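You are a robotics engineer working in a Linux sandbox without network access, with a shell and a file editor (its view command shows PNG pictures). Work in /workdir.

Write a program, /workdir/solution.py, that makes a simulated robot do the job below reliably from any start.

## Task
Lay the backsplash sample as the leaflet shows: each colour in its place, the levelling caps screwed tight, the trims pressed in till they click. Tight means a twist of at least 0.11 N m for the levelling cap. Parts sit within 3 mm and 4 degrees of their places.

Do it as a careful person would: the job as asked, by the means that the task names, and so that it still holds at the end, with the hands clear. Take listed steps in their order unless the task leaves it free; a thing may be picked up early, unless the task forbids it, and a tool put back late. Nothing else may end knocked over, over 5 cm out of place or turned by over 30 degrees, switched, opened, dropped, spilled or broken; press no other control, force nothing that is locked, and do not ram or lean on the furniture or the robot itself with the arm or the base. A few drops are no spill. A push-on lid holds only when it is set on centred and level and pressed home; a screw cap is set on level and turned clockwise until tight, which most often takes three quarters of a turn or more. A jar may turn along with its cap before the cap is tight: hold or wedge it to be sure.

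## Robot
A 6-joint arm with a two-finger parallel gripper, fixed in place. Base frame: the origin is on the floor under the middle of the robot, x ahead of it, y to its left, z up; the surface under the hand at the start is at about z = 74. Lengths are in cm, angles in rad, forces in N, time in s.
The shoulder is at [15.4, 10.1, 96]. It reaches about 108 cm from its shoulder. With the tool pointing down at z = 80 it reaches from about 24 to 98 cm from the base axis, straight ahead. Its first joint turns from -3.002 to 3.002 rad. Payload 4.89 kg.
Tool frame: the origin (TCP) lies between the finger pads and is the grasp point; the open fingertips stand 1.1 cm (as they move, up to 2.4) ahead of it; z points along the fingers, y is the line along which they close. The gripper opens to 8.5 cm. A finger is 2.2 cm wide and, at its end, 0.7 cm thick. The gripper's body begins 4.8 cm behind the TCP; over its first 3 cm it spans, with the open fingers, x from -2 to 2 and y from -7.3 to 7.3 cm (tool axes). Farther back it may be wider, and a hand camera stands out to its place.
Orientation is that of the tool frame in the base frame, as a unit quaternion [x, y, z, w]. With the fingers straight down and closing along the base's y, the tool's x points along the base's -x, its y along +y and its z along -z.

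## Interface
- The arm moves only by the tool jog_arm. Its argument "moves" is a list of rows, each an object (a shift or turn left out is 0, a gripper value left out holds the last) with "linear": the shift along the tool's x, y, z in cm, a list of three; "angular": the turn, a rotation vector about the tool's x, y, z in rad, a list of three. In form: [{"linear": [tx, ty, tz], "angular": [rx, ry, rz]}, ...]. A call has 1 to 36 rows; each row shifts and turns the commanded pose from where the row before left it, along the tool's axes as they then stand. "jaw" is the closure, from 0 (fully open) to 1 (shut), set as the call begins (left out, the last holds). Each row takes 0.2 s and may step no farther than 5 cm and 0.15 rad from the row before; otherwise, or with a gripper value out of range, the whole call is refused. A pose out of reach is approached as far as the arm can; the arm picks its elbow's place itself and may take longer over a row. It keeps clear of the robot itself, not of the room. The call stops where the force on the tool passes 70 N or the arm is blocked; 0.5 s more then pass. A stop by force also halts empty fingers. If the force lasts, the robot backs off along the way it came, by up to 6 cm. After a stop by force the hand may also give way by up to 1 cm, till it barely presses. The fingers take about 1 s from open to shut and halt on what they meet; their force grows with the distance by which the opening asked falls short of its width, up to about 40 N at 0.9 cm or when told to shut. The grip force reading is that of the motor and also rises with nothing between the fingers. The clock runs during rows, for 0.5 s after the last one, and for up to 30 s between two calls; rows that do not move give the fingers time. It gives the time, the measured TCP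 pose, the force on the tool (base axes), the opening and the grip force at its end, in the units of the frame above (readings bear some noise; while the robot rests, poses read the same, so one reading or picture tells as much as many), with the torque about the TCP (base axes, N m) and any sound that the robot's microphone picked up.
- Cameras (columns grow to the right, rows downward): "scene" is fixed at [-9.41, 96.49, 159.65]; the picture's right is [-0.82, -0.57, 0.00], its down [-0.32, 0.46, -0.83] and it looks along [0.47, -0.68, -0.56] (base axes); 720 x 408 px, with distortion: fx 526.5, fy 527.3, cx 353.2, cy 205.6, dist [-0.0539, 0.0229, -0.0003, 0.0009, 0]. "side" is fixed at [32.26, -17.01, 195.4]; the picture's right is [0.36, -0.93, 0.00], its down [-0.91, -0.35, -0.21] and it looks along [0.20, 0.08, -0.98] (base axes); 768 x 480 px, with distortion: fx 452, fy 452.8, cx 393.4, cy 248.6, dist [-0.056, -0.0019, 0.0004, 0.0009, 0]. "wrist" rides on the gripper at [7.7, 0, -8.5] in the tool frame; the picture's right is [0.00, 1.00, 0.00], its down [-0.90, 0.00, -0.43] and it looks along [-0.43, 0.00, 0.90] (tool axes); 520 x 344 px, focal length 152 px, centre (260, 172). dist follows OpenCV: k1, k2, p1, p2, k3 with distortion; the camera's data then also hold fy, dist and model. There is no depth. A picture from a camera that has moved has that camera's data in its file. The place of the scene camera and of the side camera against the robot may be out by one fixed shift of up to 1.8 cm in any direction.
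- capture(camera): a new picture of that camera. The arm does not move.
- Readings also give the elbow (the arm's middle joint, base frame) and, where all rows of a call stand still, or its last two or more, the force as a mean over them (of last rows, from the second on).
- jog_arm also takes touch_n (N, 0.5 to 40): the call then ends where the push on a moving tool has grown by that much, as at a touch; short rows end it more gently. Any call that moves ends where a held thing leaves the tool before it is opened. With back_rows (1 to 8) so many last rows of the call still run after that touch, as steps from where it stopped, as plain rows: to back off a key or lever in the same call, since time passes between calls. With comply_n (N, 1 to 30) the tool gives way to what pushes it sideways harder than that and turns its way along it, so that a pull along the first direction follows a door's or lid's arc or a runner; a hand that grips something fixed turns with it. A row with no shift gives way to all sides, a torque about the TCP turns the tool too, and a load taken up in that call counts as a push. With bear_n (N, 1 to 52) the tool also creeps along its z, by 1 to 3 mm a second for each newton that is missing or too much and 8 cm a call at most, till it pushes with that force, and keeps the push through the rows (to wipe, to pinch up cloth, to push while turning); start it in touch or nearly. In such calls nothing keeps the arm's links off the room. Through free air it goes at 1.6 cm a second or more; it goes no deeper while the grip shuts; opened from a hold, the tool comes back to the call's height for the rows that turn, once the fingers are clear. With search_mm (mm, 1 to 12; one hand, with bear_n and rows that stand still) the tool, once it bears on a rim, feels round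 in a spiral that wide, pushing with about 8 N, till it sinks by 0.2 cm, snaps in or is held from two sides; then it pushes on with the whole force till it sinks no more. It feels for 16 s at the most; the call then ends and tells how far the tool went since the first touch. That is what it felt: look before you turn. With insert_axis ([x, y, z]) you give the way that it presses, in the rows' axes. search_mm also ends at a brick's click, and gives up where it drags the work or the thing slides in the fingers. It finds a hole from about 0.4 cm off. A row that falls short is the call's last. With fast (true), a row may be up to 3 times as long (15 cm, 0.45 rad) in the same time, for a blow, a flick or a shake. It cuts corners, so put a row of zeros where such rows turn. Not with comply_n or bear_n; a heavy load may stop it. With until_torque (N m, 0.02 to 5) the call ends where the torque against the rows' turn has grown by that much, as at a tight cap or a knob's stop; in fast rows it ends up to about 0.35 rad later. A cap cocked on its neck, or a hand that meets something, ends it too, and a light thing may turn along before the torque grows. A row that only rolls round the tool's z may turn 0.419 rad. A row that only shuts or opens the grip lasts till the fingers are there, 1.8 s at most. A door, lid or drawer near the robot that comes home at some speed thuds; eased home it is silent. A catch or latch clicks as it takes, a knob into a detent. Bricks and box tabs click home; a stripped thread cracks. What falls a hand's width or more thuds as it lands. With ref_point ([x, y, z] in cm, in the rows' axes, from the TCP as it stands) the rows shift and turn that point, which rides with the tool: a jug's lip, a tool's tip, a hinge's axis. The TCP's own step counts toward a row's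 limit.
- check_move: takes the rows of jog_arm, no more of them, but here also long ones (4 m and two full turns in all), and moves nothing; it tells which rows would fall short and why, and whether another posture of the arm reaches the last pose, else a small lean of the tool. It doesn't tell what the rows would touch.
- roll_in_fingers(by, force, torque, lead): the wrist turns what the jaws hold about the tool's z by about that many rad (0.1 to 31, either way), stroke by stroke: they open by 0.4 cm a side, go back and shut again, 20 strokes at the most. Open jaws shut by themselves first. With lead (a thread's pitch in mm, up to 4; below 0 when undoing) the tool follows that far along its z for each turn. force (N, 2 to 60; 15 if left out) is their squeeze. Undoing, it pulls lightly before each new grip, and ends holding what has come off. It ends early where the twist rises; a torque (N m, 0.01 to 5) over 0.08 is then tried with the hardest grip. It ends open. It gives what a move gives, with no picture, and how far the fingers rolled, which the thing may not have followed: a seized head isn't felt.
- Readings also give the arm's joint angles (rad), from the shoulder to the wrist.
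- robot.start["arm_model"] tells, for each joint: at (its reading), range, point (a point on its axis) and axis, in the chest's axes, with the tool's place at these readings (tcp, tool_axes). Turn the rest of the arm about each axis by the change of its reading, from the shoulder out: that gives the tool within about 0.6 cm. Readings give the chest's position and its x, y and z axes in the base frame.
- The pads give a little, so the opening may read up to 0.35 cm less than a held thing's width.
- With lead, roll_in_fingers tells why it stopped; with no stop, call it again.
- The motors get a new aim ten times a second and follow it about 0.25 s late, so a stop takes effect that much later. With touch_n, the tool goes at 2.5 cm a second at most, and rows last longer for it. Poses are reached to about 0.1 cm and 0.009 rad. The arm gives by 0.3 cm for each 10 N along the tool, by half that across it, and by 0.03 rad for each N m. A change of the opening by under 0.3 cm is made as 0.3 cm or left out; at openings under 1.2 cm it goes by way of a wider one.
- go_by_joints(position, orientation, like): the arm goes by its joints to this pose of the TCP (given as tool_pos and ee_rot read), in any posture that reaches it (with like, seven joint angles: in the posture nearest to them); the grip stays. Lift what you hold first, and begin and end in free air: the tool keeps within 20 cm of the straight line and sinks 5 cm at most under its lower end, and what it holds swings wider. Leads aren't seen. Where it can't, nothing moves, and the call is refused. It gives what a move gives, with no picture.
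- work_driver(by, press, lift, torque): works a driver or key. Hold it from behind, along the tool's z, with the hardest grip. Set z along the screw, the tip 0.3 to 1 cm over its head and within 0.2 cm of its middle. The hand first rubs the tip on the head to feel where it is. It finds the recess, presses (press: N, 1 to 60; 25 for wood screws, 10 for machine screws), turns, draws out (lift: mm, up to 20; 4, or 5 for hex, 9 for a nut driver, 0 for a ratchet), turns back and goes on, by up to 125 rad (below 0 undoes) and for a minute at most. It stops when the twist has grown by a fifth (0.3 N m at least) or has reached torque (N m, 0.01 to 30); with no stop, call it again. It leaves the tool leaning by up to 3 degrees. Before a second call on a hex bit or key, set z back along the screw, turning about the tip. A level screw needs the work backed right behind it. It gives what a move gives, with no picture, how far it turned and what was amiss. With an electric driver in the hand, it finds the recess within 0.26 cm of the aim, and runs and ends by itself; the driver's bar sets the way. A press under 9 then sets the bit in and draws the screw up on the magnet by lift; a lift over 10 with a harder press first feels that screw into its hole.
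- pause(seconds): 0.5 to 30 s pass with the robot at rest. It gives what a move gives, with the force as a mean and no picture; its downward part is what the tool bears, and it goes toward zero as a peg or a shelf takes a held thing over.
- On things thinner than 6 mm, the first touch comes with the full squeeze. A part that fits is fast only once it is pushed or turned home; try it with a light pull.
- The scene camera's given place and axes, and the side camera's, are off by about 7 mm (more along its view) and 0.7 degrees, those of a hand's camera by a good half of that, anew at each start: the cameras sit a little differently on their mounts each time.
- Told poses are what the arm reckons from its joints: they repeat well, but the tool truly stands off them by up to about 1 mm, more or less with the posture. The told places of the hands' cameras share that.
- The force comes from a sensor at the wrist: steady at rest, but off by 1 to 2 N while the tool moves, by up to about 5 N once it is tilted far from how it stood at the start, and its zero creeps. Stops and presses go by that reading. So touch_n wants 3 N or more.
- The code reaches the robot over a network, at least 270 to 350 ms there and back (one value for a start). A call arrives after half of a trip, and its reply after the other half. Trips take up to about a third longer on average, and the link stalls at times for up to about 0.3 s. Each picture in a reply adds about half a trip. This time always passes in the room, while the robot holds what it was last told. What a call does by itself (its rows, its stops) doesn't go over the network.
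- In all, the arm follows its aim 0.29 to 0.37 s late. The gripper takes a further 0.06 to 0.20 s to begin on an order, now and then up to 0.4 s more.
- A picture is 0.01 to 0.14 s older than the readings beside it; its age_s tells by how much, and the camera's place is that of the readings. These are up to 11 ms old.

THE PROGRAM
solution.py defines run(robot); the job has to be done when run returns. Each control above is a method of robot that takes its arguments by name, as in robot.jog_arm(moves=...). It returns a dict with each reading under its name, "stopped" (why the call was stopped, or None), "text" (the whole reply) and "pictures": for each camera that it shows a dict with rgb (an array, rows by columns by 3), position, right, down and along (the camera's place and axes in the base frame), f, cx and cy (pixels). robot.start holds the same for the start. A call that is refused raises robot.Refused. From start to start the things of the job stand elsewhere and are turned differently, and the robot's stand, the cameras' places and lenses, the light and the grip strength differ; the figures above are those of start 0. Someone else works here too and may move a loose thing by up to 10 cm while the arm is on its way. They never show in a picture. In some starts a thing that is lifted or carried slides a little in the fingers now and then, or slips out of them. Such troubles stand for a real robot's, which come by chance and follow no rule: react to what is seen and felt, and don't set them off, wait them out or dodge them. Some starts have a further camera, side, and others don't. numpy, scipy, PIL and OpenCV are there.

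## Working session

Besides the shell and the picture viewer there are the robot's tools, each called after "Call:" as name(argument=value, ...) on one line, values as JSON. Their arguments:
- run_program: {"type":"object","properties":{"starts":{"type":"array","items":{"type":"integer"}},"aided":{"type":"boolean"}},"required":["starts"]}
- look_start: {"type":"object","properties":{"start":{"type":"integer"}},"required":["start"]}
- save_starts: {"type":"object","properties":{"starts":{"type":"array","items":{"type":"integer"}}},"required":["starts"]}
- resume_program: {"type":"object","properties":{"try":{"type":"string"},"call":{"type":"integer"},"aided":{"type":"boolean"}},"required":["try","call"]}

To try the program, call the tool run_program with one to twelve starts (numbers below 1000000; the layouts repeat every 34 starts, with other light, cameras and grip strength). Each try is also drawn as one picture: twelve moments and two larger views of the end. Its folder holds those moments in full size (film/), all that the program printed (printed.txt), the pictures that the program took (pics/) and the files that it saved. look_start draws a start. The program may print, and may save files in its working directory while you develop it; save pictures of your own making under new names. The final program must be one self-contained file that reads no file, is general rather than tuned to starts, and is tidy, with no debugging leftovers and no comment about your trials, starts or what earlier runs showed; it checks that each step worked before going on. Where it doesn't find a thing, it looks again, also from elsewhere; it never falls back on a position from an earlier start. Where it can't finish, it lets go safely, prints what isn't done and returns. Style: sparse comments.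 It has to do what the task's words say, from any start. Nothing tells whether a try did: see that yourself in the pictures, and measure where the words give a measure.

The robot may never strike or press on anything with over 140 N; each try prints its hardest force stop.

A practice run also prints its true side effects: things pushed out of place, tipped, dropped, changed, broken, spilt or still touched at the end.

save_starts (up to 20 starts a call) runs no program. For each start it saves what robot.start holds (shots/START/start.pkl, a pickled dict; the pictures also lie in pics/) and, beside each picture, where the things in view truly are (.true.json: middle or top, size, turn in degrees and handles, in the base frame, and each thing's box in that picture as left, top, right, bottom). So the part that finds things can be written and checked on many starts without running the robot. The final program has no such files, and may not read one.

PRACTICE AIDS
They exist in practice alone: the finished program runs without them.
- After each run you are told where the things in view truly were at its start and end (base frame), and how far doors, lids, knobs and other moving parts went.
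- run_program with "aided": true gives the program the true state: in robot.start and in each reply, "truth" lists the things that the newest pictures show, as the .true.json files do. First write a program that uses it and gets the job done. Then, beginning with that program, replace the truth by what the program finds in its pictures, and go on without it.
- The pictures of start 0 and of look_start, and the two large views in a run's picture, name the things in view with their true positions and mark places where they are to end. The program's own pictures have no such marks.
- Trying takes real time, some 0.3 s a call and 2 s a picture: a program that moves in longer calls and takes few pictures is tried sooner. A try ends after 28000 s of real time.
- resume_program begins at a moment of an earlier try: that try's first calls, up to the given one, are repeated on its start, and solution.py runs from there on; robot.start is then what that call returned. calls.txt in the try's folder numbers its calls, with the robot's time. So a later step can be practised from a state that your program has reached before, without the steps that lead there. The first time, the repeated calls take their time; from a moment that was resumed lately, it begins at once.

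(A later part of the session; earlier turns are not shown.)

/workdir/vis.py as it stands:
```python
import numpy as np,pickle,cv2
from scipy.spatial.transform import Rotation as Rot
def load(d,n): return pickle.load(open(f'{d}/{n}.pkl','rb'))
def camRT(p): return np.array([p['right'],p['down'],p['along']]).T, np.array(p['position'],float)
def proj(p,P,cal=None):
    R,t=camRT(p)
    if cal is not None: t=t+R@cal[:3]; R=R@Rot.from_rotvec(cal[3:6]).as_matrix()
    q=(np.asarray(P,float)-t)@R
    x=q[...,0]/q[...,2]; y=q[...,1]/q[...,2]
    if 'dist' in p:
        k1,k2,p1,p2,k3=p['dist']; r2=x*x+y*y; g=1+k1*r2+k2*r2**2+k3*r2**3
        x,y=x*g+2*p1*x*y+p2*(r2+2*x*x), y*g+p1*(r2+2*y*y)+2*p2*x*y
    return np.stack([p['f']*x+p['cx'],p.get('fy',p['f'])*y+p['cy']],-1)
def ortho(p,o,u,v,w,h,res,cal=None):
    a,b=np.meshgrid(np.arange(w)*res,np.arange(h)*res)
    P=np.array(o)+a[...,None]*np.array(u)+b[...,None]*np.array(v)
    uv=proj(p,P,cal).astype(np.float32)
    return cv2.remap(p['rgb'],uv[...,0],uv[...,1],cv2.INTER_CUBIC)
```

Call:
run_program(starts=[1])

```text
start 1: the program ran to its end; ended at 117 s after 68 calls; force stops 0; side effects: none; picture: runs/005_start1/film.png
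truly, at the start (base frame, cm): backsplash tile middle [54.5, 50.3, 74.5], turned 168.0 degrees; backsplash tile middle [66.0, 34.2, 74.5], turned 171.0 degrees; backsplash tile middle [88.5, 51.0, 74.5], turned -13.0 degrees; backsplash tile middle [41.9, -35.4, 74.5], turned -127.0 degrees; backsplash tile middle [72.9, 45.9, 74.5], turned 59.0 degrees; backsplash tile middle [47.1, 33.0, 74.5], turned 87.0 degrees; backsplash tile middle [59.0, 61.9, 74.5], turned 149.0 degrees; backsplash tile middle [42.0, -10.0, 74.5], turned 5.0 degrees; backsplash tile middle [73.7, -44.1, 74.5], turned 162.0 degrees; levelling cap middle [76.0, -16.4, 75.3], turned -15.0 degrees; levelling cap middle [52.3, -28.1, 75.3], turned 127.0 degrees; levelling cap middle [82.4, -7.8, 75.3], turned 141.0 degrees; levelling cap middle [53.7, -20.7, 75.3], turned 22.0 degrees; long trim middle [77.5, 11.1, 75.2], turned -90.0 degrees; short trim middle [69.0, -30.8, 74.7], turned 89.0 degrees; short trim middle [89.8, -26.4, 74.7], turned 35.0 degrees
truly, at the end (base frame, cm): backsplash tile middle [54.5, 50.3, 74.5], turned 168.0 degrees; backsplash tile middle [66.0, 34.2, 74.5], turned 171.0 degrees; backsplash tile middle [88.5, 51.0, 74.5], turned -13.0 degrees; backsplash tile middle [41.9, -35.4, 74.5], turned -127.0 degrees; backsplash tile middle [72.9, 45.9, 74.5], turned 59.0 degrees; backsplash tile middle [47.1, 33.0, 74.5], turned 87.0 degrees; backsplash tile middle [59.0, 61.9, 74.5], turned 149.0 degrees; backsplash tile middle [42.0, -10.0, 74.5], turned 5.0 degrees; backsplash tile middle [73.7, -44.1, 74.5], turned 162.0 degrees; levelling cap middle [76.0, -16.4, 75.3], turned -15.0 degrees; levelling cap middle [52.3, -28.1, 75.3], turned 127.0 degrees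; levelling cap middle [82.4, -7.8, 75.3], turned 141.0 degrees; levelling cap middle [53.7, -20.7, 75.3], turned 22.0 degrees; long trim middle [77.5, 11.1, 75.2], turned -90.0 degrees; short trim middle [69.0, -30.8, 74.7], turned 89.0 degrees; short trim middle [89.8, -26.4, 74.7], turned 35.0 degrees
meas [50.02 10.02 86.01] err [0.02 0.03 0.03] [0. 0. 0.]
Zs [ 0.  0. -1.] [0. 0. 0.] meas [50.02 10.01 84.95] err [ 0.02  0.02 -0.03] [0. 0. 0.]
Zt [0. 0. 1.] [0. 0. 0.] meas [50.04 10.   86.02] err [0.04 0.01 0.04] [0. 0. 0.]
Zt [ 0.  0. -1.] [0. 0. 0.] meas [50.    9.96 84.96] err [ 0.   -0.03 -0.02] [0. 0. 0.]
Zt [0. 0. 1.] [0. 0. 0.] meas [50.03  9.97 85.98] err [ 0.03 -0.02  0.  ] [0. 0. 0.]
Zt [ 0.  0. -1.] [0. 0. 0.] meas [50.02  9.97 84.97] err [ 0.02 -0.02 -0.01] [0. 0. 0.]
Zt [0. 0. 1.] [0. 0. 0.] meas [50.03  9.95 86.  ] err [ 0.03 -0.04  0.02] [0. 0. 0.]
Zt [ 0.  0. -1.] [0. 0. 0.] meas [49.98 10.   85.02] err [-0.02  0.01  0.04] [0. 0. 0.]
r [0. 0. 0.] [0.    0.    0.002] meas [49.99 10.   85.02] err [-0.01  0.01  0.04] [ 0.     0.    -0.002]
r [0. 0. 0.] [0.    0.    0.002] meas [49.99 10.   85.03] err [-0.01  0.01  0.05] [ 0.     0.    -0.004]
r [0. 0. 0.] [0.    0.    0.002] meas [49.99 10.   85.02] err [-0.01  0.01  0.04] [0.    0.    0.002]
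r [0. 0. 0.] [0.    0.    0.002] meas [49.99 10.   85.03] err [-0.01  0.01  0.05] [ 0.  0. -0.]
r [0. 0. 0.] [0.    0.    0.002] meas [49.99 10.   85.03] err [-0.01  0.01  0.05] [ 0.     0.    -0.002]
r [0. 0. 0.] [0.    0.    0.002] meas [49.99 10.   85.03] err [-0.01  0.01  0.05] [ 0.     0.    -0.004]
r [0. 0. 0.] [0.    0.    0.002] meas [49.99 10.   85.02] err [-0.01  0.01  0.04] [ 0.     0.    -0.006]
r [0. 0. 0.] [0.    0.    0.002] meas [49.99 10.   85.03] err [-0.01  0.01  0.05] [0.    0.    0.002]
r [0. 0. 0.] [ 0.     0.    -0.002] meas [49.99 10.   85.03] err [-0.01  0.01  0.05] [0.    0.    0.004]
r [0. 0. 0.] [ 0.     0.    -0.002] meas [49.99 10.   85.02] err [-0.01  0.01  0.04] [ 0.     0.    -0.004]
r [0. 0. 0.] [ 0.     0.    -0.002] meas [49.99 10.   85.02] err [-0.01  0.01  0.04] [ 0.     0.    -0.002]
r [0. 0. 0.] [ 0.     0.    -0.002] meas [49.99 10.   85.03] err [-0.01  0.01  0.05] [ 0.  0. -0.]
r [0. 0. 0.] [ 0.     0.    -0.002] meas [49.99 10.   85.02] err [-0.01  0.01  0.04] [0.    0.    0.002]
r [0. 0. 0.] [ 0.     0.    -0.002] meas [49.99 10.   85.02] err [-0.01  0.01  0.04] [0.    0.    0.004]
R [0. 0. 0.] [0.  0.  0.1] meas [49.99 10.   85.03] err [-0.01  0.01  0.05] [0. 0. 0.]
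R [0. 0. 0.] [ 0.   0.  -0.1] meas [49.99 10.   85.03] err [-0.01  0.01  0.05] [0.    0.    0.002]
R [0. 0. 0.] [0.  0.  0.1] meas [49.99 10.   85.03] err [-0.01  0.01  0.05] [ 0.     0.    -0.002]
R [0. 0. 0.] [ 0.   0.  -0.1] meas [49.99 10.   85.03] err [-0.01  0.01  0.05] [0.    0.    0.002]
```

```bash
cd /workdir; cat runs/005_start1/printed.txt | tr -s ' '
```

```text
go [ 0. -0.03 -0.03] [-0.002 0. 0. ] t 2.2 p [50.0, 9.97, 84.97] F [0.2, 0.3, 0.0] T [-0.05, 0.04, 0.0] op 8.52 0.1 stop None [] {}
still t 3.6 p [50.0, 9.99, 84.98] F [0.3, 0.3, 0.1] T [-0.05, 0.05, 0.0] op 8.52 0.1 stop None [] {}
s [0.02 0. 0. ] [0. 0. 0.] meas [50. 9.99 84.98] err [-0.02 0. 0. ] [0. 0. 0.]
s [0.02 0. 0. ] [0. 0. 0.] meas [50. 9.99 84.98] err [-0.04 0. 0. ] [0. 0. 0.]
s [0.02 0. 0. ] [0. 0. 0.] meas [50. 9.99 84.98] err [-0.06 0. 0. ] [0. 0. 0.]
s [0.02 0. 0. ] [0. 0. 0.] meas [50.06 9.92 84.99] err [-0.02 -0.07 0.01] [0. 0. 0.]
s [0.02 0. 0. ] [0. 0. 0.] meas [50.13 10.01 84.98] err [0.03 0.02 0. ] [0. 0. 0.]
s [0.02 0. 0. ] [0. 0. 0.] meas [50.13 10.01 84.98] err [0.01 0.02 0. ] [0. 0. 0.]
s [0.02 0. 0. ] [0. 0. 0.] meas [50.13 10.01 84.98] err [-0.01 0.02 0. ] [0. 0. 0.]
s [0.02 0. 0. ] [0. 0. 0.] meas [50.13 10.01 84.98] err [-0.03 0.02 0. ] [0. 0. 0.]
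s [-0.02 0. 0. ] [0. 0. 0.] meas [50.13 10.01 84.98] err [-0.01 0.02 0. ] [0. 0. 0.]
s [-0.02 0. 0. ] [0. 0. 0.] meas [50.13 10.01 84.98] err [0.01 0.02 0. ] [0. 0. 0.]
s [-0.02 0. 0. ] [0. 0. 0.] meas [50.13 10.01 84.98] err [0.03 0.02 0. ] [0. 0. 0.]
s [-0.02 0. 0. ] [0. 0. 0.] meas [50.13 10.01 84.98] err [0.05 0.02 0. ] [0. 0. 0.]
s [-0.02 0. 0. ] [0. 0. 0.] meas [50.07 9.94 84.99] err [ 0.01 -0.05 0.01] [0. 0. 0.]
s [-0.02 0. 0. ] [0. 0. 0.] meas [50.01 9.99 84.99] err [-0.03 0. 0.01] [0. 0. 0.]
s [-0.02 0. 0. ] [0. 0. 0.] meas [50.02 9.99 84.99] err [0. 0. 0.01] [0. 0. 0.]
s [-0.02 0. 0. ] [0. 0. 0.] meas [50.01 9.99 84.99] err [0.01 0. 0.01] [0. 0. 0.]
m [0.2 0. 0. ] [0. 0. 0.] meas [50.22 9.93 84.99] err [ 0.02 -0.06 0.01] [0. 0. 0.]
m [0.2 0. 0. ] [0. 0. 0.] meas [50.41 10.02 85.01] err [0.01 0.03 0.03] [0. 0. 0.]
m [0.2 0. 0. ] [0. 0. 0.] meas [50.61 9.97 84.99] err [ 0.01 -0.02 0.01] [0. 0. 0.]
m [0.2 0. 0. ] [0. 0. 0.] meas [50.76 9.98 84.98] err [-0.04 -0.01 0. ] [0. 0. 0.]
m [-0.2 0. 0. ] [0. 0. 0.] meas [50.63 9.96 85.02] err [ 0.03 -0.03 0.04] [0. 0. 0.]
m [-0.2 0. 0. ] [0. 0. 0.] meas [50.4 10. 85. ] err [-0. 0.01 0.02] [0. 0. 0.]
m [-0.2 0. 0. ] [0. 0. 0.] meas [50.19 9.94 85.01] err [-0.01 -0.05 0.03] [0. 0. 0.]
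m [-0.2 0. 0. ] [0. 0. 0.] meas [49.99 10.01 84.99] err [-0.01 0.02 0.01] [0. 0. 0.]
L [3. 0. 0.] [0. 0. 0.] meas [52.94 9.95 84.94] err [-0.06 -0.04 -0.04] [0. 0. 0.]
L [-3. 0. 0.] [0. 0. 0.] meas [50. 9.96 84.96] err [ 0. -0.03 -0.02] [0. 0. 0.]
L [3. 0. 0.] [0. 0. 0.] meas [53.01 9.99 84.94] err [ 0.01 0. -0.04] [0. 0. 0.]
L [-3. 0. 0.] [0. 0. 0.] meas [50.02 9.98 84.96] err [ 0.02 -0.01 -0.02] [0. 0. 0.]
L [3. 0. 0.] [0. 0. 0.] meas [52.96 9.97 85. ] err [-0.04 -0.02 0.02] [0. 0. 0.]
L [-3. 0. 0.] [0. 0. 0.] meas [49.99 9.98 84.98] err [-0.01 -0.01 0. ] [0. 0. 0.]
Z [0. 0. 3.] [0. 0. 0.] meas [49.99 9.97 87.97] err [-0.01 -0.02 -0.01] [0. 0. 0.]
Z [ 0. 0. -3.] [0. 0. 0.] meas [50.01 9.98 84.99] err [ 0.01 -0.01 0.01] [0. 0. 0.]
Z [0. 0. 3.] [0. 0. 0.] meas [50.03 9.98 87.99] err [ 0.03 -0.01 0.01] [0. 0. 0.]
Z [ 0. 0. -3.] [0. 0. 0.] meas [50.01 9.98 85.01] err [ 0.01 -0.01 0.03] [0. 0. 0.]
Z [0. 0. 3.] [0. 0. 0.] meas [50. 9.97 88. ] err [ 0. -0.02 0.02] [0. 0. 0.]
Z [ 0. 0. -3.] [0. 0. 0.] meas [49.99 9.97 85.01] err [-0.01 -0.02 0.03] [0. 0. 0.]
Zs [0. 0. 1.] [0. 0. 0.] meas [50.02 9.97 86.01] err [ 0.02 -0.02 0.03] [0. 0. 0.]
Zs [ 0. 0. -1.] [0. 0. 0.] meas [50.04 9.99 85. ] err [0.04 0. 0.02] [0. 0. 0.]
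Zs [0. 0. 1.] [0. 0. 0.] meas [50.03 9.97 85.99] err [ 0.03 -0.02 0.01] [0. 0. 0.]
Zs [ 0. 0. -1.] [0. 0. 0.] meas [50. 9.99 85.04] err [0. 0. 0.06] [0. 0. 0.]
Zs [0. 0. 1.] [0. 0. 0.] meas [50.02 10.02 86.01] err [0.02 0.03 0.03] [0. 0. 0.]
Zs [ 0. 0. -1.] [0. 0. 0.] meas [50.02 10.01 84.95] err [ 0.02 0.02 -0.03] [0. 0. 0.]
Zt [0. 0. 1.] [0. 0. 0.] meas [50.04 10. 86.02] err [0.04 0.01 0.04] [0. 0. 0.]
Zt [ 0. 0. -1.] [0. 0. 0.] meas [50. 9.96 84.96] err [ 0. -0.03 -0.02] [0. 0. 0.]
Zt [0. 0. 1.] [0. 0. 0.] meas [50.03 9.97 85.98] err [ 0.03 -0.02 0. ] [0. 0. 0.]
Zt [ 0. 0. -1.] [0. 0. 0.] meas [50.02 9.97 84.97] err [ 0.02 -0.02 -0.01] [0. 0. 0.]
Zt [0. 0. 1.] [0. 0. 0.] meas [50.03 9.95 86. ] err [ 0.03 -0.04 0.02] [0. 0. 0.]
Zt [ 0. 0. -1.] [0. 0. 0.] meas [49.98 10. 85.02] err [-0.02 0.01 0.04] [0. 0. 0.]
r [0. 0. 0.] [0. 0. 0.002] meas [49.99 10. 85.02] err [-0.01 0.01 0.04] [ 0. 0. -0.002]
r [0. 0. 0.] [0. 0. 0.002] meas [49.99 10. 85.03] err [-0.01 0.01 0.05] [ 0. 0. -0.004]
r [0. 0. 0.] [0. 0. 0.002] meas [49.99 10. 85.02] err [-0.01 0.01 0.04] [0. 0. 0.002]
r [0. 0. 0.] [0. 0. 0.002] meas [49.99 10. 85.03] err [-0.01 0.01 0.05] [ 0. 0. -0.]
r [0. 0. 0.] [0. 0. 0.002] meas [49.99 10. 85.03] err [-0.01 0.01 0.05] [ 0. 0. -0.002]
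r [0. 0. 0.] [0. 0. 0.002] meas [49.99 10. 85.03] err [-0.01 0.01 0.05] [ 0. 0. -0.004]
r [0. 0. 0.] [0. 0. 0.002] meas [49.99 10. 85.02] err [-0.01 0.01 0.04] [ 0. 0. -0.006]
r [0. 0. 0.] [0. 0. 0.002] meas [49.99 10. 85.03] err [-0.01 0.01 0.05] [0. 0. 0.002]
r [0. 0. 0.] [ 0. 0. -0.002] meas [49.99 10. 85.03] err [-0.01 0.01 0.05] [0. 0. 0.004]
r [0. 0. 0.] [ 0. 0. -0.002] meas [49.99 10. 85.02] err [-0.01 0.01 0.04] [ 0. 0. -0.004]
r [0. 0. 0.] [ 0. 0. -0.002] meas [49.99 10. 85.02] err [-0.01 0.01 0.04] [ 0. 0. -0.002]
r [0. 0. 0.] [ 0. 0. -0.002] meas [49.99 10. 85.03] err [-0.01 0.01 0.05] [ 0. 0. -0.]
r [0. 0. 0.] [ 0. 0. -0.002] meas [49.99 10. 85.02] err [-0.01 0.01 0.04] [0. 0. 0.002]
r [0. 0. 0.] [ 0. 0. -0.002] meas [49.99 10. 85.02] err [-0.01 0.01 0.04] [0. 0. 0.004]
R [0. 0. 0.] [0. 0. 0.1] meas [49.99 10. 85.03] err [-0.01 0.01 0.05] [0. 0. 0.]
R [0. 0. 0.] [ 0. 0. -0.1] meas [49.99 10. 85.03] err [-0.01 0.01 0.05] [0. 0. 0.002]
R [0. 0. 0.] [0. 0. 0.1] meas [49.99 10. 85.03] err [-0.01 0.01 0.05] [ 0. 0. -0.002]
R [0. 0. 0.] [ 0. 0. -0.1] meas [49.99 10. 85.03] err [-0.01 0.01 0.05] [0. 0. 0.002]
```

```bash
cd /workdir; cat > geo1.py <<'E'
from vis import *
from scipy.optimize import least_squares
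from scipy.ndimage import map_coordinates, gaussian_filter1d
d='runs/004_start1'
V=[load(d,'b%d'%i) for i in range(17)]
mx=np.max([v['rgb'].max(2) for v in V],0)
mask=cv2.dilate((mx<75).astype(np.uint8),np.ones((9,9)))
def feat(rgb):
    r,g,b=[rgb[...,i].astype(np.float32) for i in range(3)]
    return np.dstack([(r+g+b)/3,1.5*(r-b),1.5*(r-2*g+b)/2])
for v in V: v['F']=feat(v['rgb'])
def segs(q):
    a,b,g,r,f,bf,gb=q
    # p0,p1 (grey on the left)
    return [((a,-b+.5),(a,b-.5)),((a-.5,b),(-a+.5,b)),((-a,b-.5),(-a,-b+.5)),
            ((a+g,b),(a+g,-b+.5)),((-a,b+gb),(a,b+gb)),((-a-g,-b+.5),(-a-g,b)),
            ((a+g-.4,-bf),(a+.4,-bf)),((-a-.4,-bf),(-a-g+.4,-bf)),
            ((a+g+r,-b),(a+g+r,b+2)),((a+2,b+gb+r),(-a-2,b+gb+r)),((-a-g-r,b+2),(-a-g-r,-b)),((-a-2,-f),(a+2,-f))]
N=[24,40,24,24,40,24,4,4,16,24,16,24]
def pts(x):
    c,s=np.cos(x[3]),np.sin(x[3]); R=np.array([[c,-s],[s,c]])
    P=[];D=[]
    for (p0,p1),n in zip(segs(x[10:]),N):
        p0=np.array(p0);p1=np.array(p1);t=np.linspace(0,1,n)[:,None]
        P.append((p0+t*(p1-p0))@R.T+x[:2]); D.append(np.tile((p1-p0)/np.linalg.norm(p1-p0)@R.T,(n,1)))
    P=np.vstack(P);D=np.vstack(D)
    return np.c_[P,np.full(len(P),x[2])],np.c_[D,np.zeros(len(D))]
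sid=np.repeat(np.arange(12),N)
x=np.r_[63.2,10.0,76,-np.pi/2,np.zeros(6),15.35,7.85,1.45,1.2,9.3,7.85,1.45]
for it,reach in enumerate([4,3,2,2,1.5]):
    P,D=pts(x);obs=[]
    for v in V:
        uv=proj(v,P,x[4:10]);t=proj(v,P+0.1*D,x[4:10])-uv;t/=np.linalg.norm(t,axis=1)[:,None]
        out=np.c_[D[:,1],-D[:,0],D[:,2]]
        n=np.c_[t[:,1],-t[:,0]];w=proj(v,P+0.1*out,x[4:10])-uv;sc=(n*w).sum(1);n*=np.sign(sc)[:,None]
        s=np.arange(-reach-2.5,reach+2.51,0.25)
        prof=0
        for k in (-1.5,-.5,.5,1.5):
            q=uv[:,None]+s[None,:,None]*n[:,None]+k*t[:,None]
            prof=prof+cv2.remap(v['F'],q[...,0].astype(np.float32),q[...,1].astype(np.float32),cv2.INTER_CUBIC)/4
        G=np.linalg.norm(gaussian_filter1d(prof,1.5,axis=1,order=1),axis=2)*4
        G[:,:9]=0;G[:,-9:]=0
        ref=prof[:,:3].mean(1); ch=np.linalg.norm(prof-ref[:,None],axis=2); ch=np.maximum.accumulate(ch,1)
        S=G*np.exp(-(np.roll(ch,6,1)/14)**2)
        i=S.argmax(1); 
        for _ in range(5):
            r=np.arange(len(i)); i=np.clip(i+(G[r,i+1]>G[r,i])*1-(G[r,i-1]>G[r,i])*1,1,len(s)-2)
        a,b,c=G[r,i-1],G[r,i],G[r,i+1]; off=s[i]+0.25*0.5*(a-c)/np.minimum(a-2*b+c,-1e-6)
        ui=uv.round().astype(int);ok=(ui[:,0]>6)&(ui[:,0]<513)&(ui[:,1]>6)&(ui[:,1]<337)&(np.abs(sc)*10>2.5)
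        ok[ok]&=mask[ui[ok,1],ui[ok,0]]==0
        ok&=(b>5)&(a>0)&(c>0)
        obs.append((ok,uv+off[:,None]*n,n))
    def res(y):
        P,_=pts(y)
        return np.concatenate([((proj(v,P[ok],y[4:10])-m[ok])*n[ok]).sum(1) for v,(ok,m,n) in zip(V,obs)]+[[(y[2]-76)*3]])
    sol=least_squares(res,x,loss='soft_l1',f_scale=0.3,x_scale='jac');x=sol.x
    print(x.round(4).tolist(),len(sol.fun),np.median(np.abs(sol.fun)).round(3))
P,_=pts(x)
for k,(v,(ok,m,n)) in enumerate(zip(V,obs)):
    r=((proj(v,P,x[4:10])-m)*n).sum(1)
    print(k,' '.join('%5.2f'%np.median(r[ok&(sid==j)]) if (ok&(sid==j)).sum()>2 else '    -' for j in range(12)))
np.save('v/x1.npy',x)
E
python3 geo1.py
```

```text
[63.1602, 9.9663, 75.8227, -1.585, 0.6519, -0.599, -0.5528, -0.0227, -0.0227, 0.0114, 15.5898, 7.8904, 1.6943, 0.8964, 9.2649, 8.3815, 1.7105] 2438 1.481
[69.3855, 9.8397, 75.9137, -1.5908, 0.6861, -0.8988, -0.81, -0.0362, -0.025, 0.0175, 15.6935, 1.6785, 1.5979, 0.9416, 15.4292, 14.8882, 1.6236] 2657 1.145
[71.8017, 9.8333, 76.1125, -1.5946, 0.6655, -1.0814, -0.8561, -0.0457, -0.0242, 0.0234, 15.6443, -0.7901, 1.4885, 1.0513, 17.7146, 17.3741, 1.5396] 2434 0.672
[71.6644, 9.9167, 76.1537, -1.587, 0.6546, -1.1233, -0.9394, -0.0482, -0.0209, 0.018, 15.8151, -0.6325, 1.2859, 1.1553, 17.5822, 17.3374, 1.4807] 1634 0.705
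[65.576, 10.0599, 76.3283, -1.5832, 0.6441, -1.0289, -0.9858, -0.0468, -0.0192, 0.0153, 15.7761, 5.4307, 1.1586, 1.2259, 11.4338, 11.2654, 1.445] 1600 0.59
0     -     - -0.72  0.16     -  0.59  1.10 -1.34  0.08     - -0.90  0.77
1  1.29 -0.20  0.34     -  0.67     -     -  0.14  1.08     - -1.15  0.02
2  0.75     -     -  0.01     - -0.25     - -0.04     -     -     -  0.57
3     - -0.10  1.24     -  0.27  1.37     -     -     -     - -0.49 -0.89
4     - -0.72     -     -  0.44  0.97     -  0.83     -     -  1.36 -1.28
5     -  0.14     -     - -0.16     -     -     -     -     -     - -0.57
6     - -1.22     - -0.33  1.01  0.35 -0.46     -  0.36     -  0.15 -1.05
7     -     -  1.17     -     - -1.46     - -0.72     -  1.57     -  0.94
8 -0.17  0.51 -0.26     - -0.29  0.07     -     - -0.89  1.27     -  1.02
9     - -0.59     -     -  0.59     -  0.39  0.91     -     - -0.21 -0.55
10  1.06  0.17  0.79 -1.13  0.26     -     -     -     -  0.48  0.03     -
11  1.51     -     -  0.18 -1.25     - -0.70     - -0.30  1.37  0.22     -
12     -  0.06     -  1.01 -0.05     -     -     - -0.46  0.29     - -0.64
13  1.46  0.13     -     - -0.06     -     -     -     -  0.26     -  0.67
14 -0.92  0.19     -  0.47 -0.05     - -1.62     - -1.61  0.41     -  0.16
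15 -1.02 -1.00     -  0.88  0.96     -     -  1.00 -0.42 -0.36     - -0.61
16 -0.22  0.96 -1.27  0.47 -0.63  0.52 -0.68     - -1.25  0.69 -0.73  1.21
```

```bash
cd /workdir; sed -i 's/a,b,g,r,f,bf,gb=q/a,b,g,r,f,bf,gb=q; bf=b/; s/enumerate(\[4,3,2,2,1.5\])/enumerate([9,7,5,3,2,2,1.5])/; s/\[\[(y\[2\]-76)\*3\]\]/[[(y[2]-76)*3],(y[10:]-[15.35,7.85,1.45,1.2,9.3,7.85,1.45])*(300 if it<3 else 0.1)]/' geo1.py
cat >> geo1.py <<'E'
ims=[]
for k in (1,5,12,15):
    im=cv2.resize(V[k]['rgb'][:260],None,fx=2,fy=2,interpolation=cv2.INTER_CUBIC)
    for p in proj(V[k],P,x[4:10]): cv2.circle(im,tuple(np.clip(p*2+.5,-999,2000).round().astype(int).tolist()),1,(255,0,0),-1)
    for p in obs[k][1][obs[k][0]]: cv2.circle(im,tuple((p*2+.5).round().astype(int).tolist()),1,(0,255,0),-1)
    ims.append(im)
cv2.imwrite('v/s.png',np.vstack([np.hstack(ims[:2]),np.hstack(ims[2:])])[:,:,::-1])
E
python3 geo1.py
```

```text
[62.6114, 9.9276, 76.1055, -1.5704, -0.1853, 0.4864, -0.4456, -0.0, -0.0015, -0.0007, 15.352, 7.9215, 2.5739, 0.0149, 8.2996, 7.85, 2.6346] 2958 0.274
[62.6055, 9.9164, 75.9833, -1.5695, -0.1588, 0.4333, -0.5191, -0.0026, -0.0028, -0.0016, 15.4603, 7.9806, 2.6787, -0.0495, 8.163, 7.85, 2.6743] 2995 0.216
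[62.6114, 9.9141, 75.9881, -1.569, -0.1615, 0.4661, -0.5508, -0.0016, -0.0026, -0.0019, 15.4841, 7.986, 2.6817, -0.0055, 8.1259, 7.85, 2.6722] 2976 0.15
[62.5656, 9.9095, 75.9161, -1.5692, -0.17, 0.464, -0.6266, -0.0017, -0.0024, -0.0017, 15.5767, 8.074, 2.7076, -0.0072, 8.0983, 7.85, 2.6997] 3277 0.134
[62.5644, 9.9096, 75.9282, -1.5689, -0.1652, 0.4591, -0.6347, -0.0019, -0.0026, -0.0018, 15.5729, 8.0727, 2.7038, -0.0006, 8.0769, 7.85, 2.6908] 3320 0.126
[62.5647, 9.9096, 75.926, -1.569, -0.1661, 0.4582, -0.6364, -0.0019, -0.0025, -0.0018, 15.5749, 8.0739, 2.704, -0.0002, 8.0872, 7.85, 2.6904] 3318 0.128
[62.5658, 9.9094, 75.9276, -1.5689, -0.1687, 0.4555, -0.6338, -0.002, -0.0025, -0.0017, 15.572, 8.0713, 2.7027, 0.0003, 8.0848, 7.85, 2.6887] 3312 0.125
0 -0.03  0.27  0.16 -0.01  0.01 -0.06  0.42  0.31 -0.01 -0.01  0.14 -0.27
1 -0.02  0.10 -0.08 -0.05  0.04  0.03 -0.60 -0.66  0.00 -0.04 -0.08  0.76
2 -0.07  0.14  0.00  0.11 -0.28  0.09  0.62  0.22  0.01  0.27 -0.03  0.53
3  0.25 -0.03  0.08 -0.43  0.05 -0.09     - -0.16  0.39 -0.05  0.10 -0.22
4     - -0.23 -0.01     -  0.18 -0.08     - -0.31     - -0.15  0.12 -0.83
5     - -0.09  0.16     - -0.12  0.03     -     -     -  0.08 -0.05 -0.16
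6 -0.07 -0.14  0.10 -0.04  0.03  0.00 -0.21 -0.48 -0.04 -0.12  0.02 -0.34
7  0.11 -0.01 -0.01 -0.18 -0.12  0.03  0.17 -0.22  0.15 -0.00  0.03 -0.75
8 -0.09 -0.04  0.07  0.16  0.01 -0.07  0.18     - -0.12 -0.04  0.09 -1.19
9  0.19 -0.01  0.10     - -0.00 -0.11     - -0.18     -  0.00  0.22  0.21
10 -0.08  0.08  0.06  0.11 -0.04 -0.04     -     - -0.10  0.04 -0.03     -
11 -0.10  0.13 -0.10  0.04  0.03  0.02  0.23     - -0.06 -0.02 -0.04 -0.19
12 -0.11 -0.01     - -0.17 -0.03     -  0.38     -  0.18  0.06     - -0.32
13 -0.22 -0.16     -  0.05  0.09     -     -     - -0.03 -0.05     - -0.12
14  0.04  0.04  0.11  0.04 -0.16 -0.43  0.29 -0.34 -0.15  0.21  0.44  0.10
15 -0.05  0.01 -0.05  0.40  0.05 -0.13  0.33 -0.12 -0.17 -0.07  0.05 -1.38
16 -0.10  0.07 -0.31  0.04  0.09  0.23  0.26     -  0.02 -0.09 -0.22 -0.16
```

View /workdir/v/s.png

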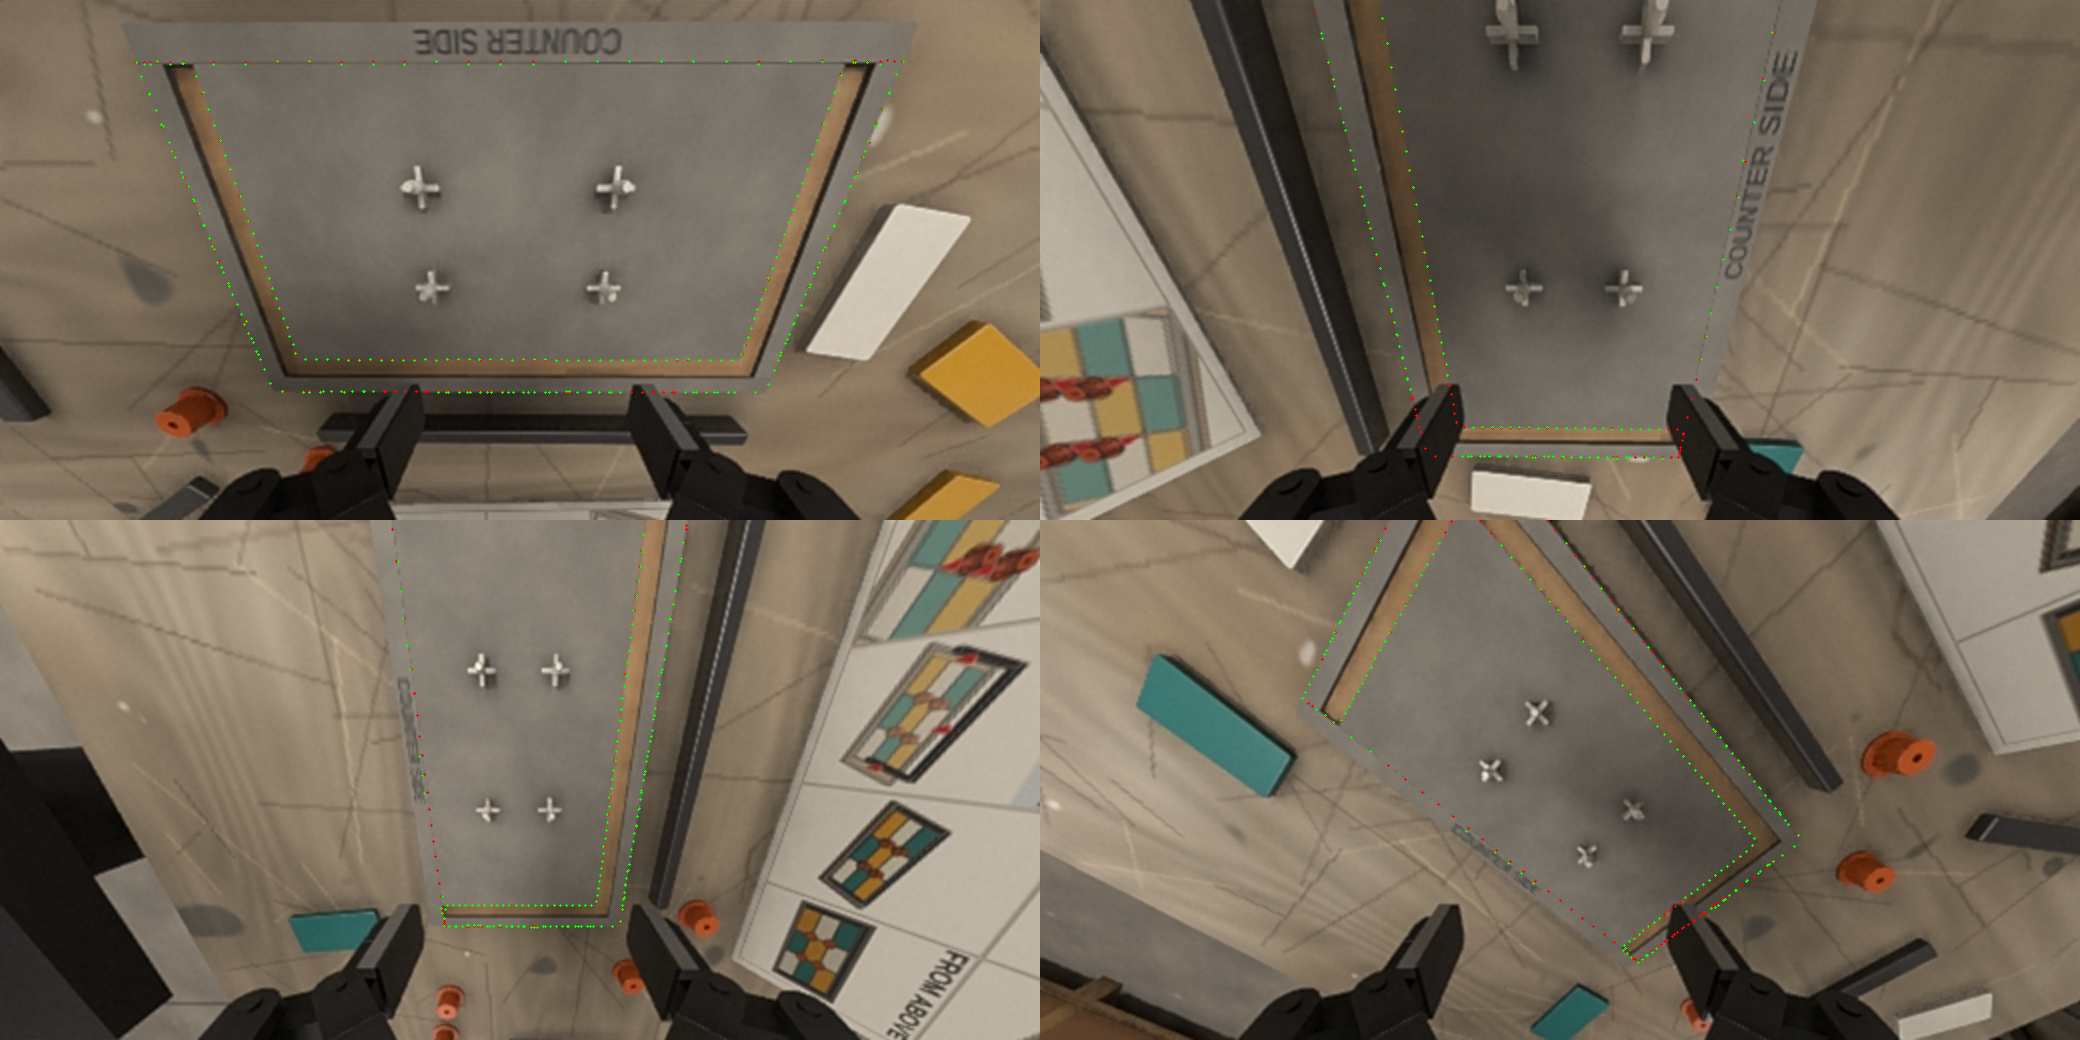

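```bash
cd /workdir; sed -i 's/^x=np.r_.*/x=np.r_[62.5658, 9.9094, 75.9276, -1.5689, -0.1687, 0.4555, -0.6338, -0.002, -0.0025, -0.0017, 15.572, 8.0713,1.5,1.2,9.6,7.85,1.5]/; s/enumerate(\[9,7,5,3,2,2,1.5\])/enumerate([2,2,1.5,1.5])/; s/(300 if it<3 else 0.1)/0.01/' geo1.py; python3 geo1.py
python3 -c "
from vis import *
x=np.load('v/x1.npy');d='runs/004_start1'
c,s=np.cos(x[3]),np.sin(x[3]);u=np.array([c,s,0]);v=np.array([-s,c,0])
ims=[]
for n,z in [('b1',0),('b1',0.7),('b2',0.7),('b5',0),('b5',0.7),('b13',0.7)]:
    im=ortho(load(d,n),x[:3]-7*u+4.5*v+[0,0,z],u,-v,700,450,0.02,x[4:10])
    for a in (-5.25,5.25):
        for b in (-2.75,2.75):
            cv2.drawMarker(im,(int(round((a+7)*50)),int(round((4.5-b)*50))),(255,0,0),0,100,1)
    ims.append(im)
cv2.imwrite('v/s.png',np.vstack([np.hstack(ims[i:i+2]) for i in (0,2,4)])[:,:,::-1])
"
```

```text
[62.5682, 9.9106, 75.914, -1.5693, -0.1638, 0.4809, -0.6411, -0.0011, -0.0026, -0.0018, 15.5903, 8.0779, 1.4886, 1.2079, 9.4976, 7.85, 1.4938] 3540 0.122
[62.5682, 9.9107, 75.9166, -1.5693, -0.1658, 0.4818, -0.6393, -0.0011, -0.0025, -0.0018, 15.5878, 8.0765, 1.488, 1.2079, 9.4853, 7.85, 1.493] 3564 0.126
[62.5682, 9.9105, 75.9114, -1.5694, -0.1652, 0.4764, -0.6397, -0.0013, -0.0025, -0.0018, 15.5906, 8.078, 1.4878, 1.2076, 9.4925, 7.85, 1.4937] 3559 0.123
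[62.568, 9.9106, 75.9115, -1.5694, -0.1655, 0.4765, -0.6402, -0.0013, -0.0025, -0.0018, 15.5907, 8.0783, 1.4881, 1.2074, 9.4925, 7.85, 1.4941] 3558 0.121
0 -0.04  0.29  0.18  0.11  0.16  0.02  0.28  0.36 -0.06  0.06  0.10 -0.10
1 -0.05  0.06 -0.13 -0.10 -0.01 -0.03 -0.65 -0.50 -0.13  0.01 -0.20 -0.02
2 -0.05  0.13  0.02  0.02  0.10  0.02  0.30  0.31 -0.06  0.34 -0.10 -0.08
3  0.25 -0.04  0.11 -0.40  0.08 -0.07     -  0.03  0.25 -0.01  0.07 -0.14
4     - -0.21  0.04     -  0.26  0.22     - -0.25     - -0.07  0.15  0.19
5     - -0.11  0.14     - -0.08 -0.08     -     -     -  0.12 -0.09 -0.07
6 -0.11 -0.12  0.16  0.10  0.24  0.08 -0.15 -0.40 -0.18 -0.03  0.03  0.17
7  0.08  0.03 -0.01 -0.17  0.00  0.04  0.17 -0.11 -0.01  0.12 -0.01 -0.03
8 -0.11  0.01  0.08  0.08 -0.01 -0.04  0.15     - -0.24  0.09  0.02 -0.16
9  0.23  0.01  0.14 -0.34  0.09 -0.13  0.02 -0.13     -  0.05  0.23  0.10
10 -0.14  0.09  0.02 -0.08 -0.05 -0.24     -     - -0.18  0.11 -0.17     -
11 -0.09  0.11 -0.14 -0.03 -0.01 -0.05  0.11     - -0.06  0.02 -0.19 -0.18
12 -0.08 -0.03     -  0.26  0.06     -  0.36     -  0.18  0.12     - -0.11
13 -0.24 -0.23     - -0.07  0.03     -     -     - -0.10 -0.05     - -0.36
14  0.08  0.03  0.09  0.20  0.01 -0.23  0.22 -0.17 -0.14  0.26  0.32  0.14
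15 -0.04 -0.00 -0.03 -0.01  0.06 -0.11  0.29 -0.02 -0.20  0.01  0.05 -0.15
16 -0.07  0.06 -0.28 -0.01  0.06  0.19  0.27     -  0.02 -0.03 -0.29 -0.02
```

View /workdir/v/s.png

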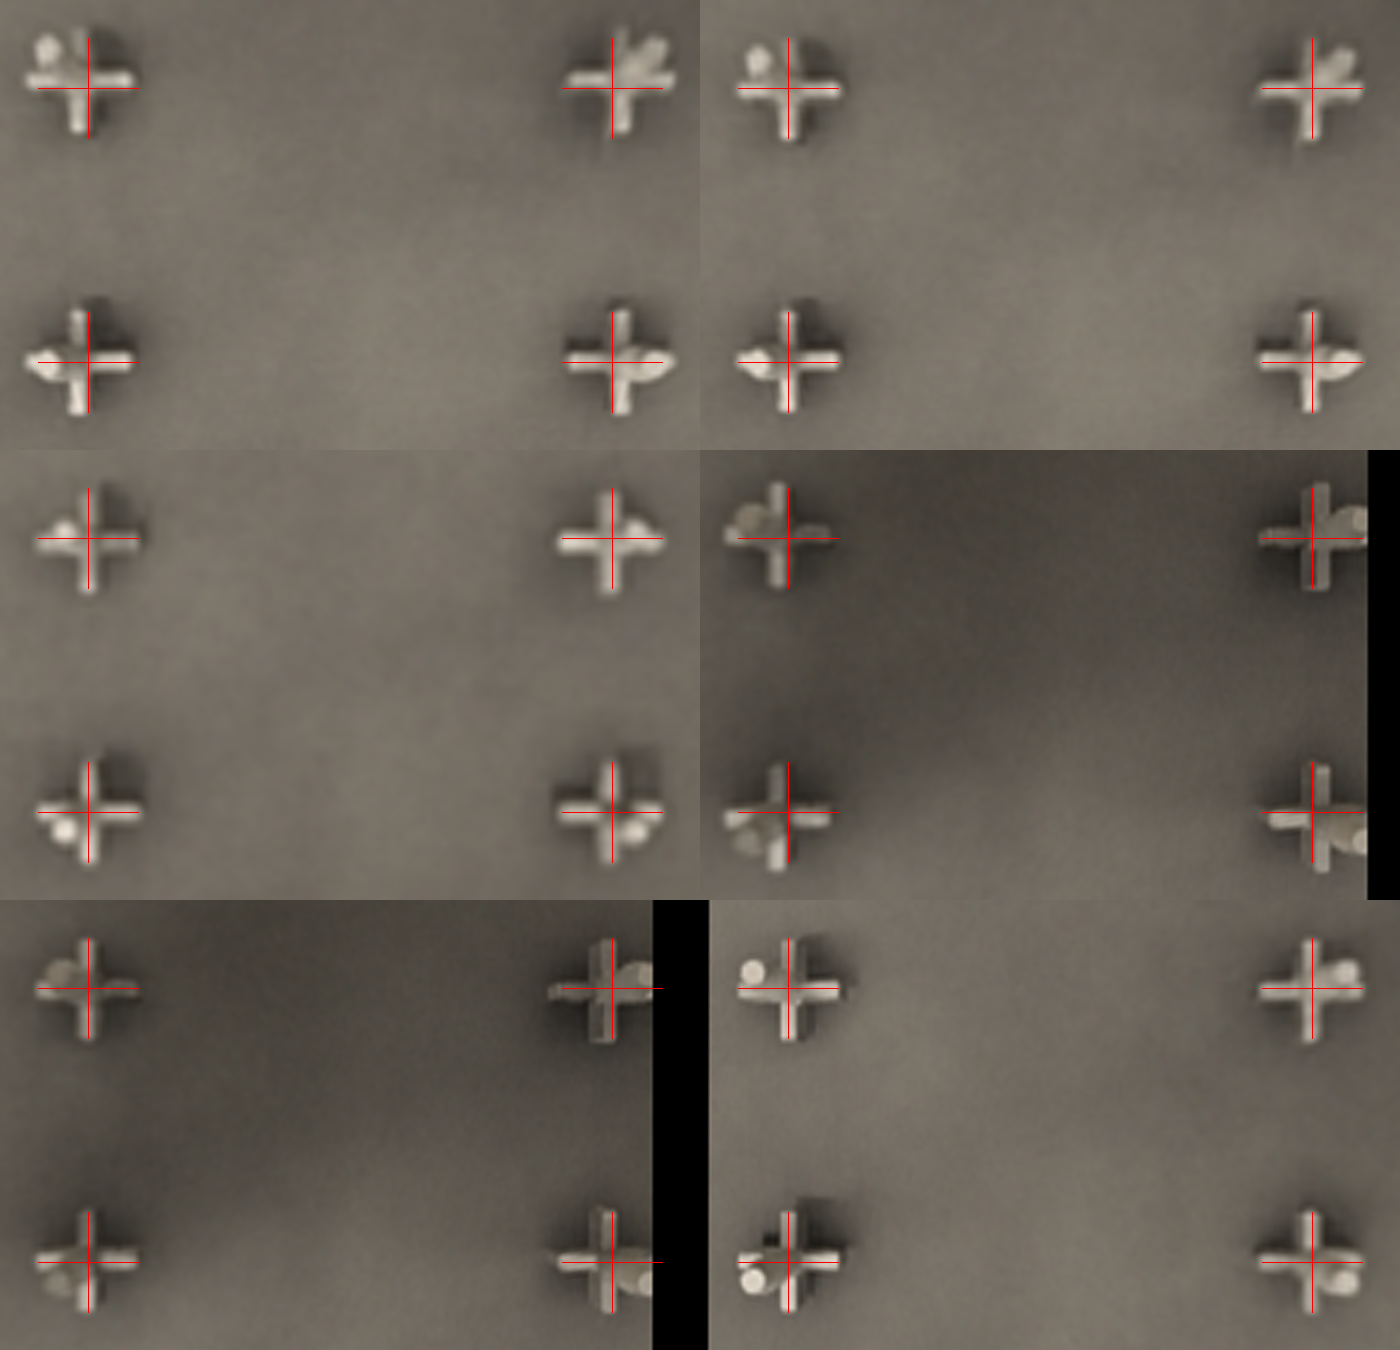

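```bash
cd /workdir; cat > lf.py <<'E'
import cv2,numpy as np
ref=cv2.imread('shots/13/pics/000_side.png')
k=768/640
q=np.float32([[799,414],[990,414],[989,530],[823,530]])-np.float32([640,400]); q*=k
W,H=600,420
Hr=cv2.getPerspectiveTransform(q,np.float32([[0,0],[W,0],[W,H],[0,H]]))
R=cv2.warpPerspective(ref,Hr,(W,H),flags=cv2.INTER_CUBIC)
sift=cv2.SIFT_create(contrastThreshold=0.02); k0,d0=sift.detectAndCompute(R,None)
out=[]
for s in range(34):
    best=None
    for c in ('side','scene'):
        im=cv2.resize(cv2.imread(f'shots/{s}/pics/000_{c}.png'),None,fx=2,fy=2,interpolation=cv2.INTER_CUBIC)
        k1,d1=sift.detectAndCompute(im,None)
        m=[a for a,b in cv2.BFMatcher().knnMatch(d0,d1,k=2) if a.distance<0.8*b.distance]
        if len(m)<8: continue
        Hh,inl=cv2.findHomography(np.float32([k1[a.trainIdx].pt for a in m]),np.float32([k0[a.queryIdx].pt for a in m]),cv2.RANSAC,4)
        if Hh is not None and (best is None or inl.sum()>best[0]): best=(inl.sum(),cv2.warpPerspective(im,Hh,(W,H),flags=cv2.INTER_CUBIC))
    c=best[1][250:420,420:600].copy(); cv2.putText(c,str(s),(3,160),0,0.6,(0,0,255),2); out.append(c)
    if s==2: cv2.imwrite('v/a.png',cv2.resize(best[1],None,fx=2,fy=2,interpolation=cv2.INTER_CUBIC))
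out+= [out[0]*0]*2
cv2.imwrite('v/s.png',np.vstack([np.hstack(out[i:i+9]) for i in range(0,36,9)]))
E
python3 lf.py
```

```text
(no output)
```

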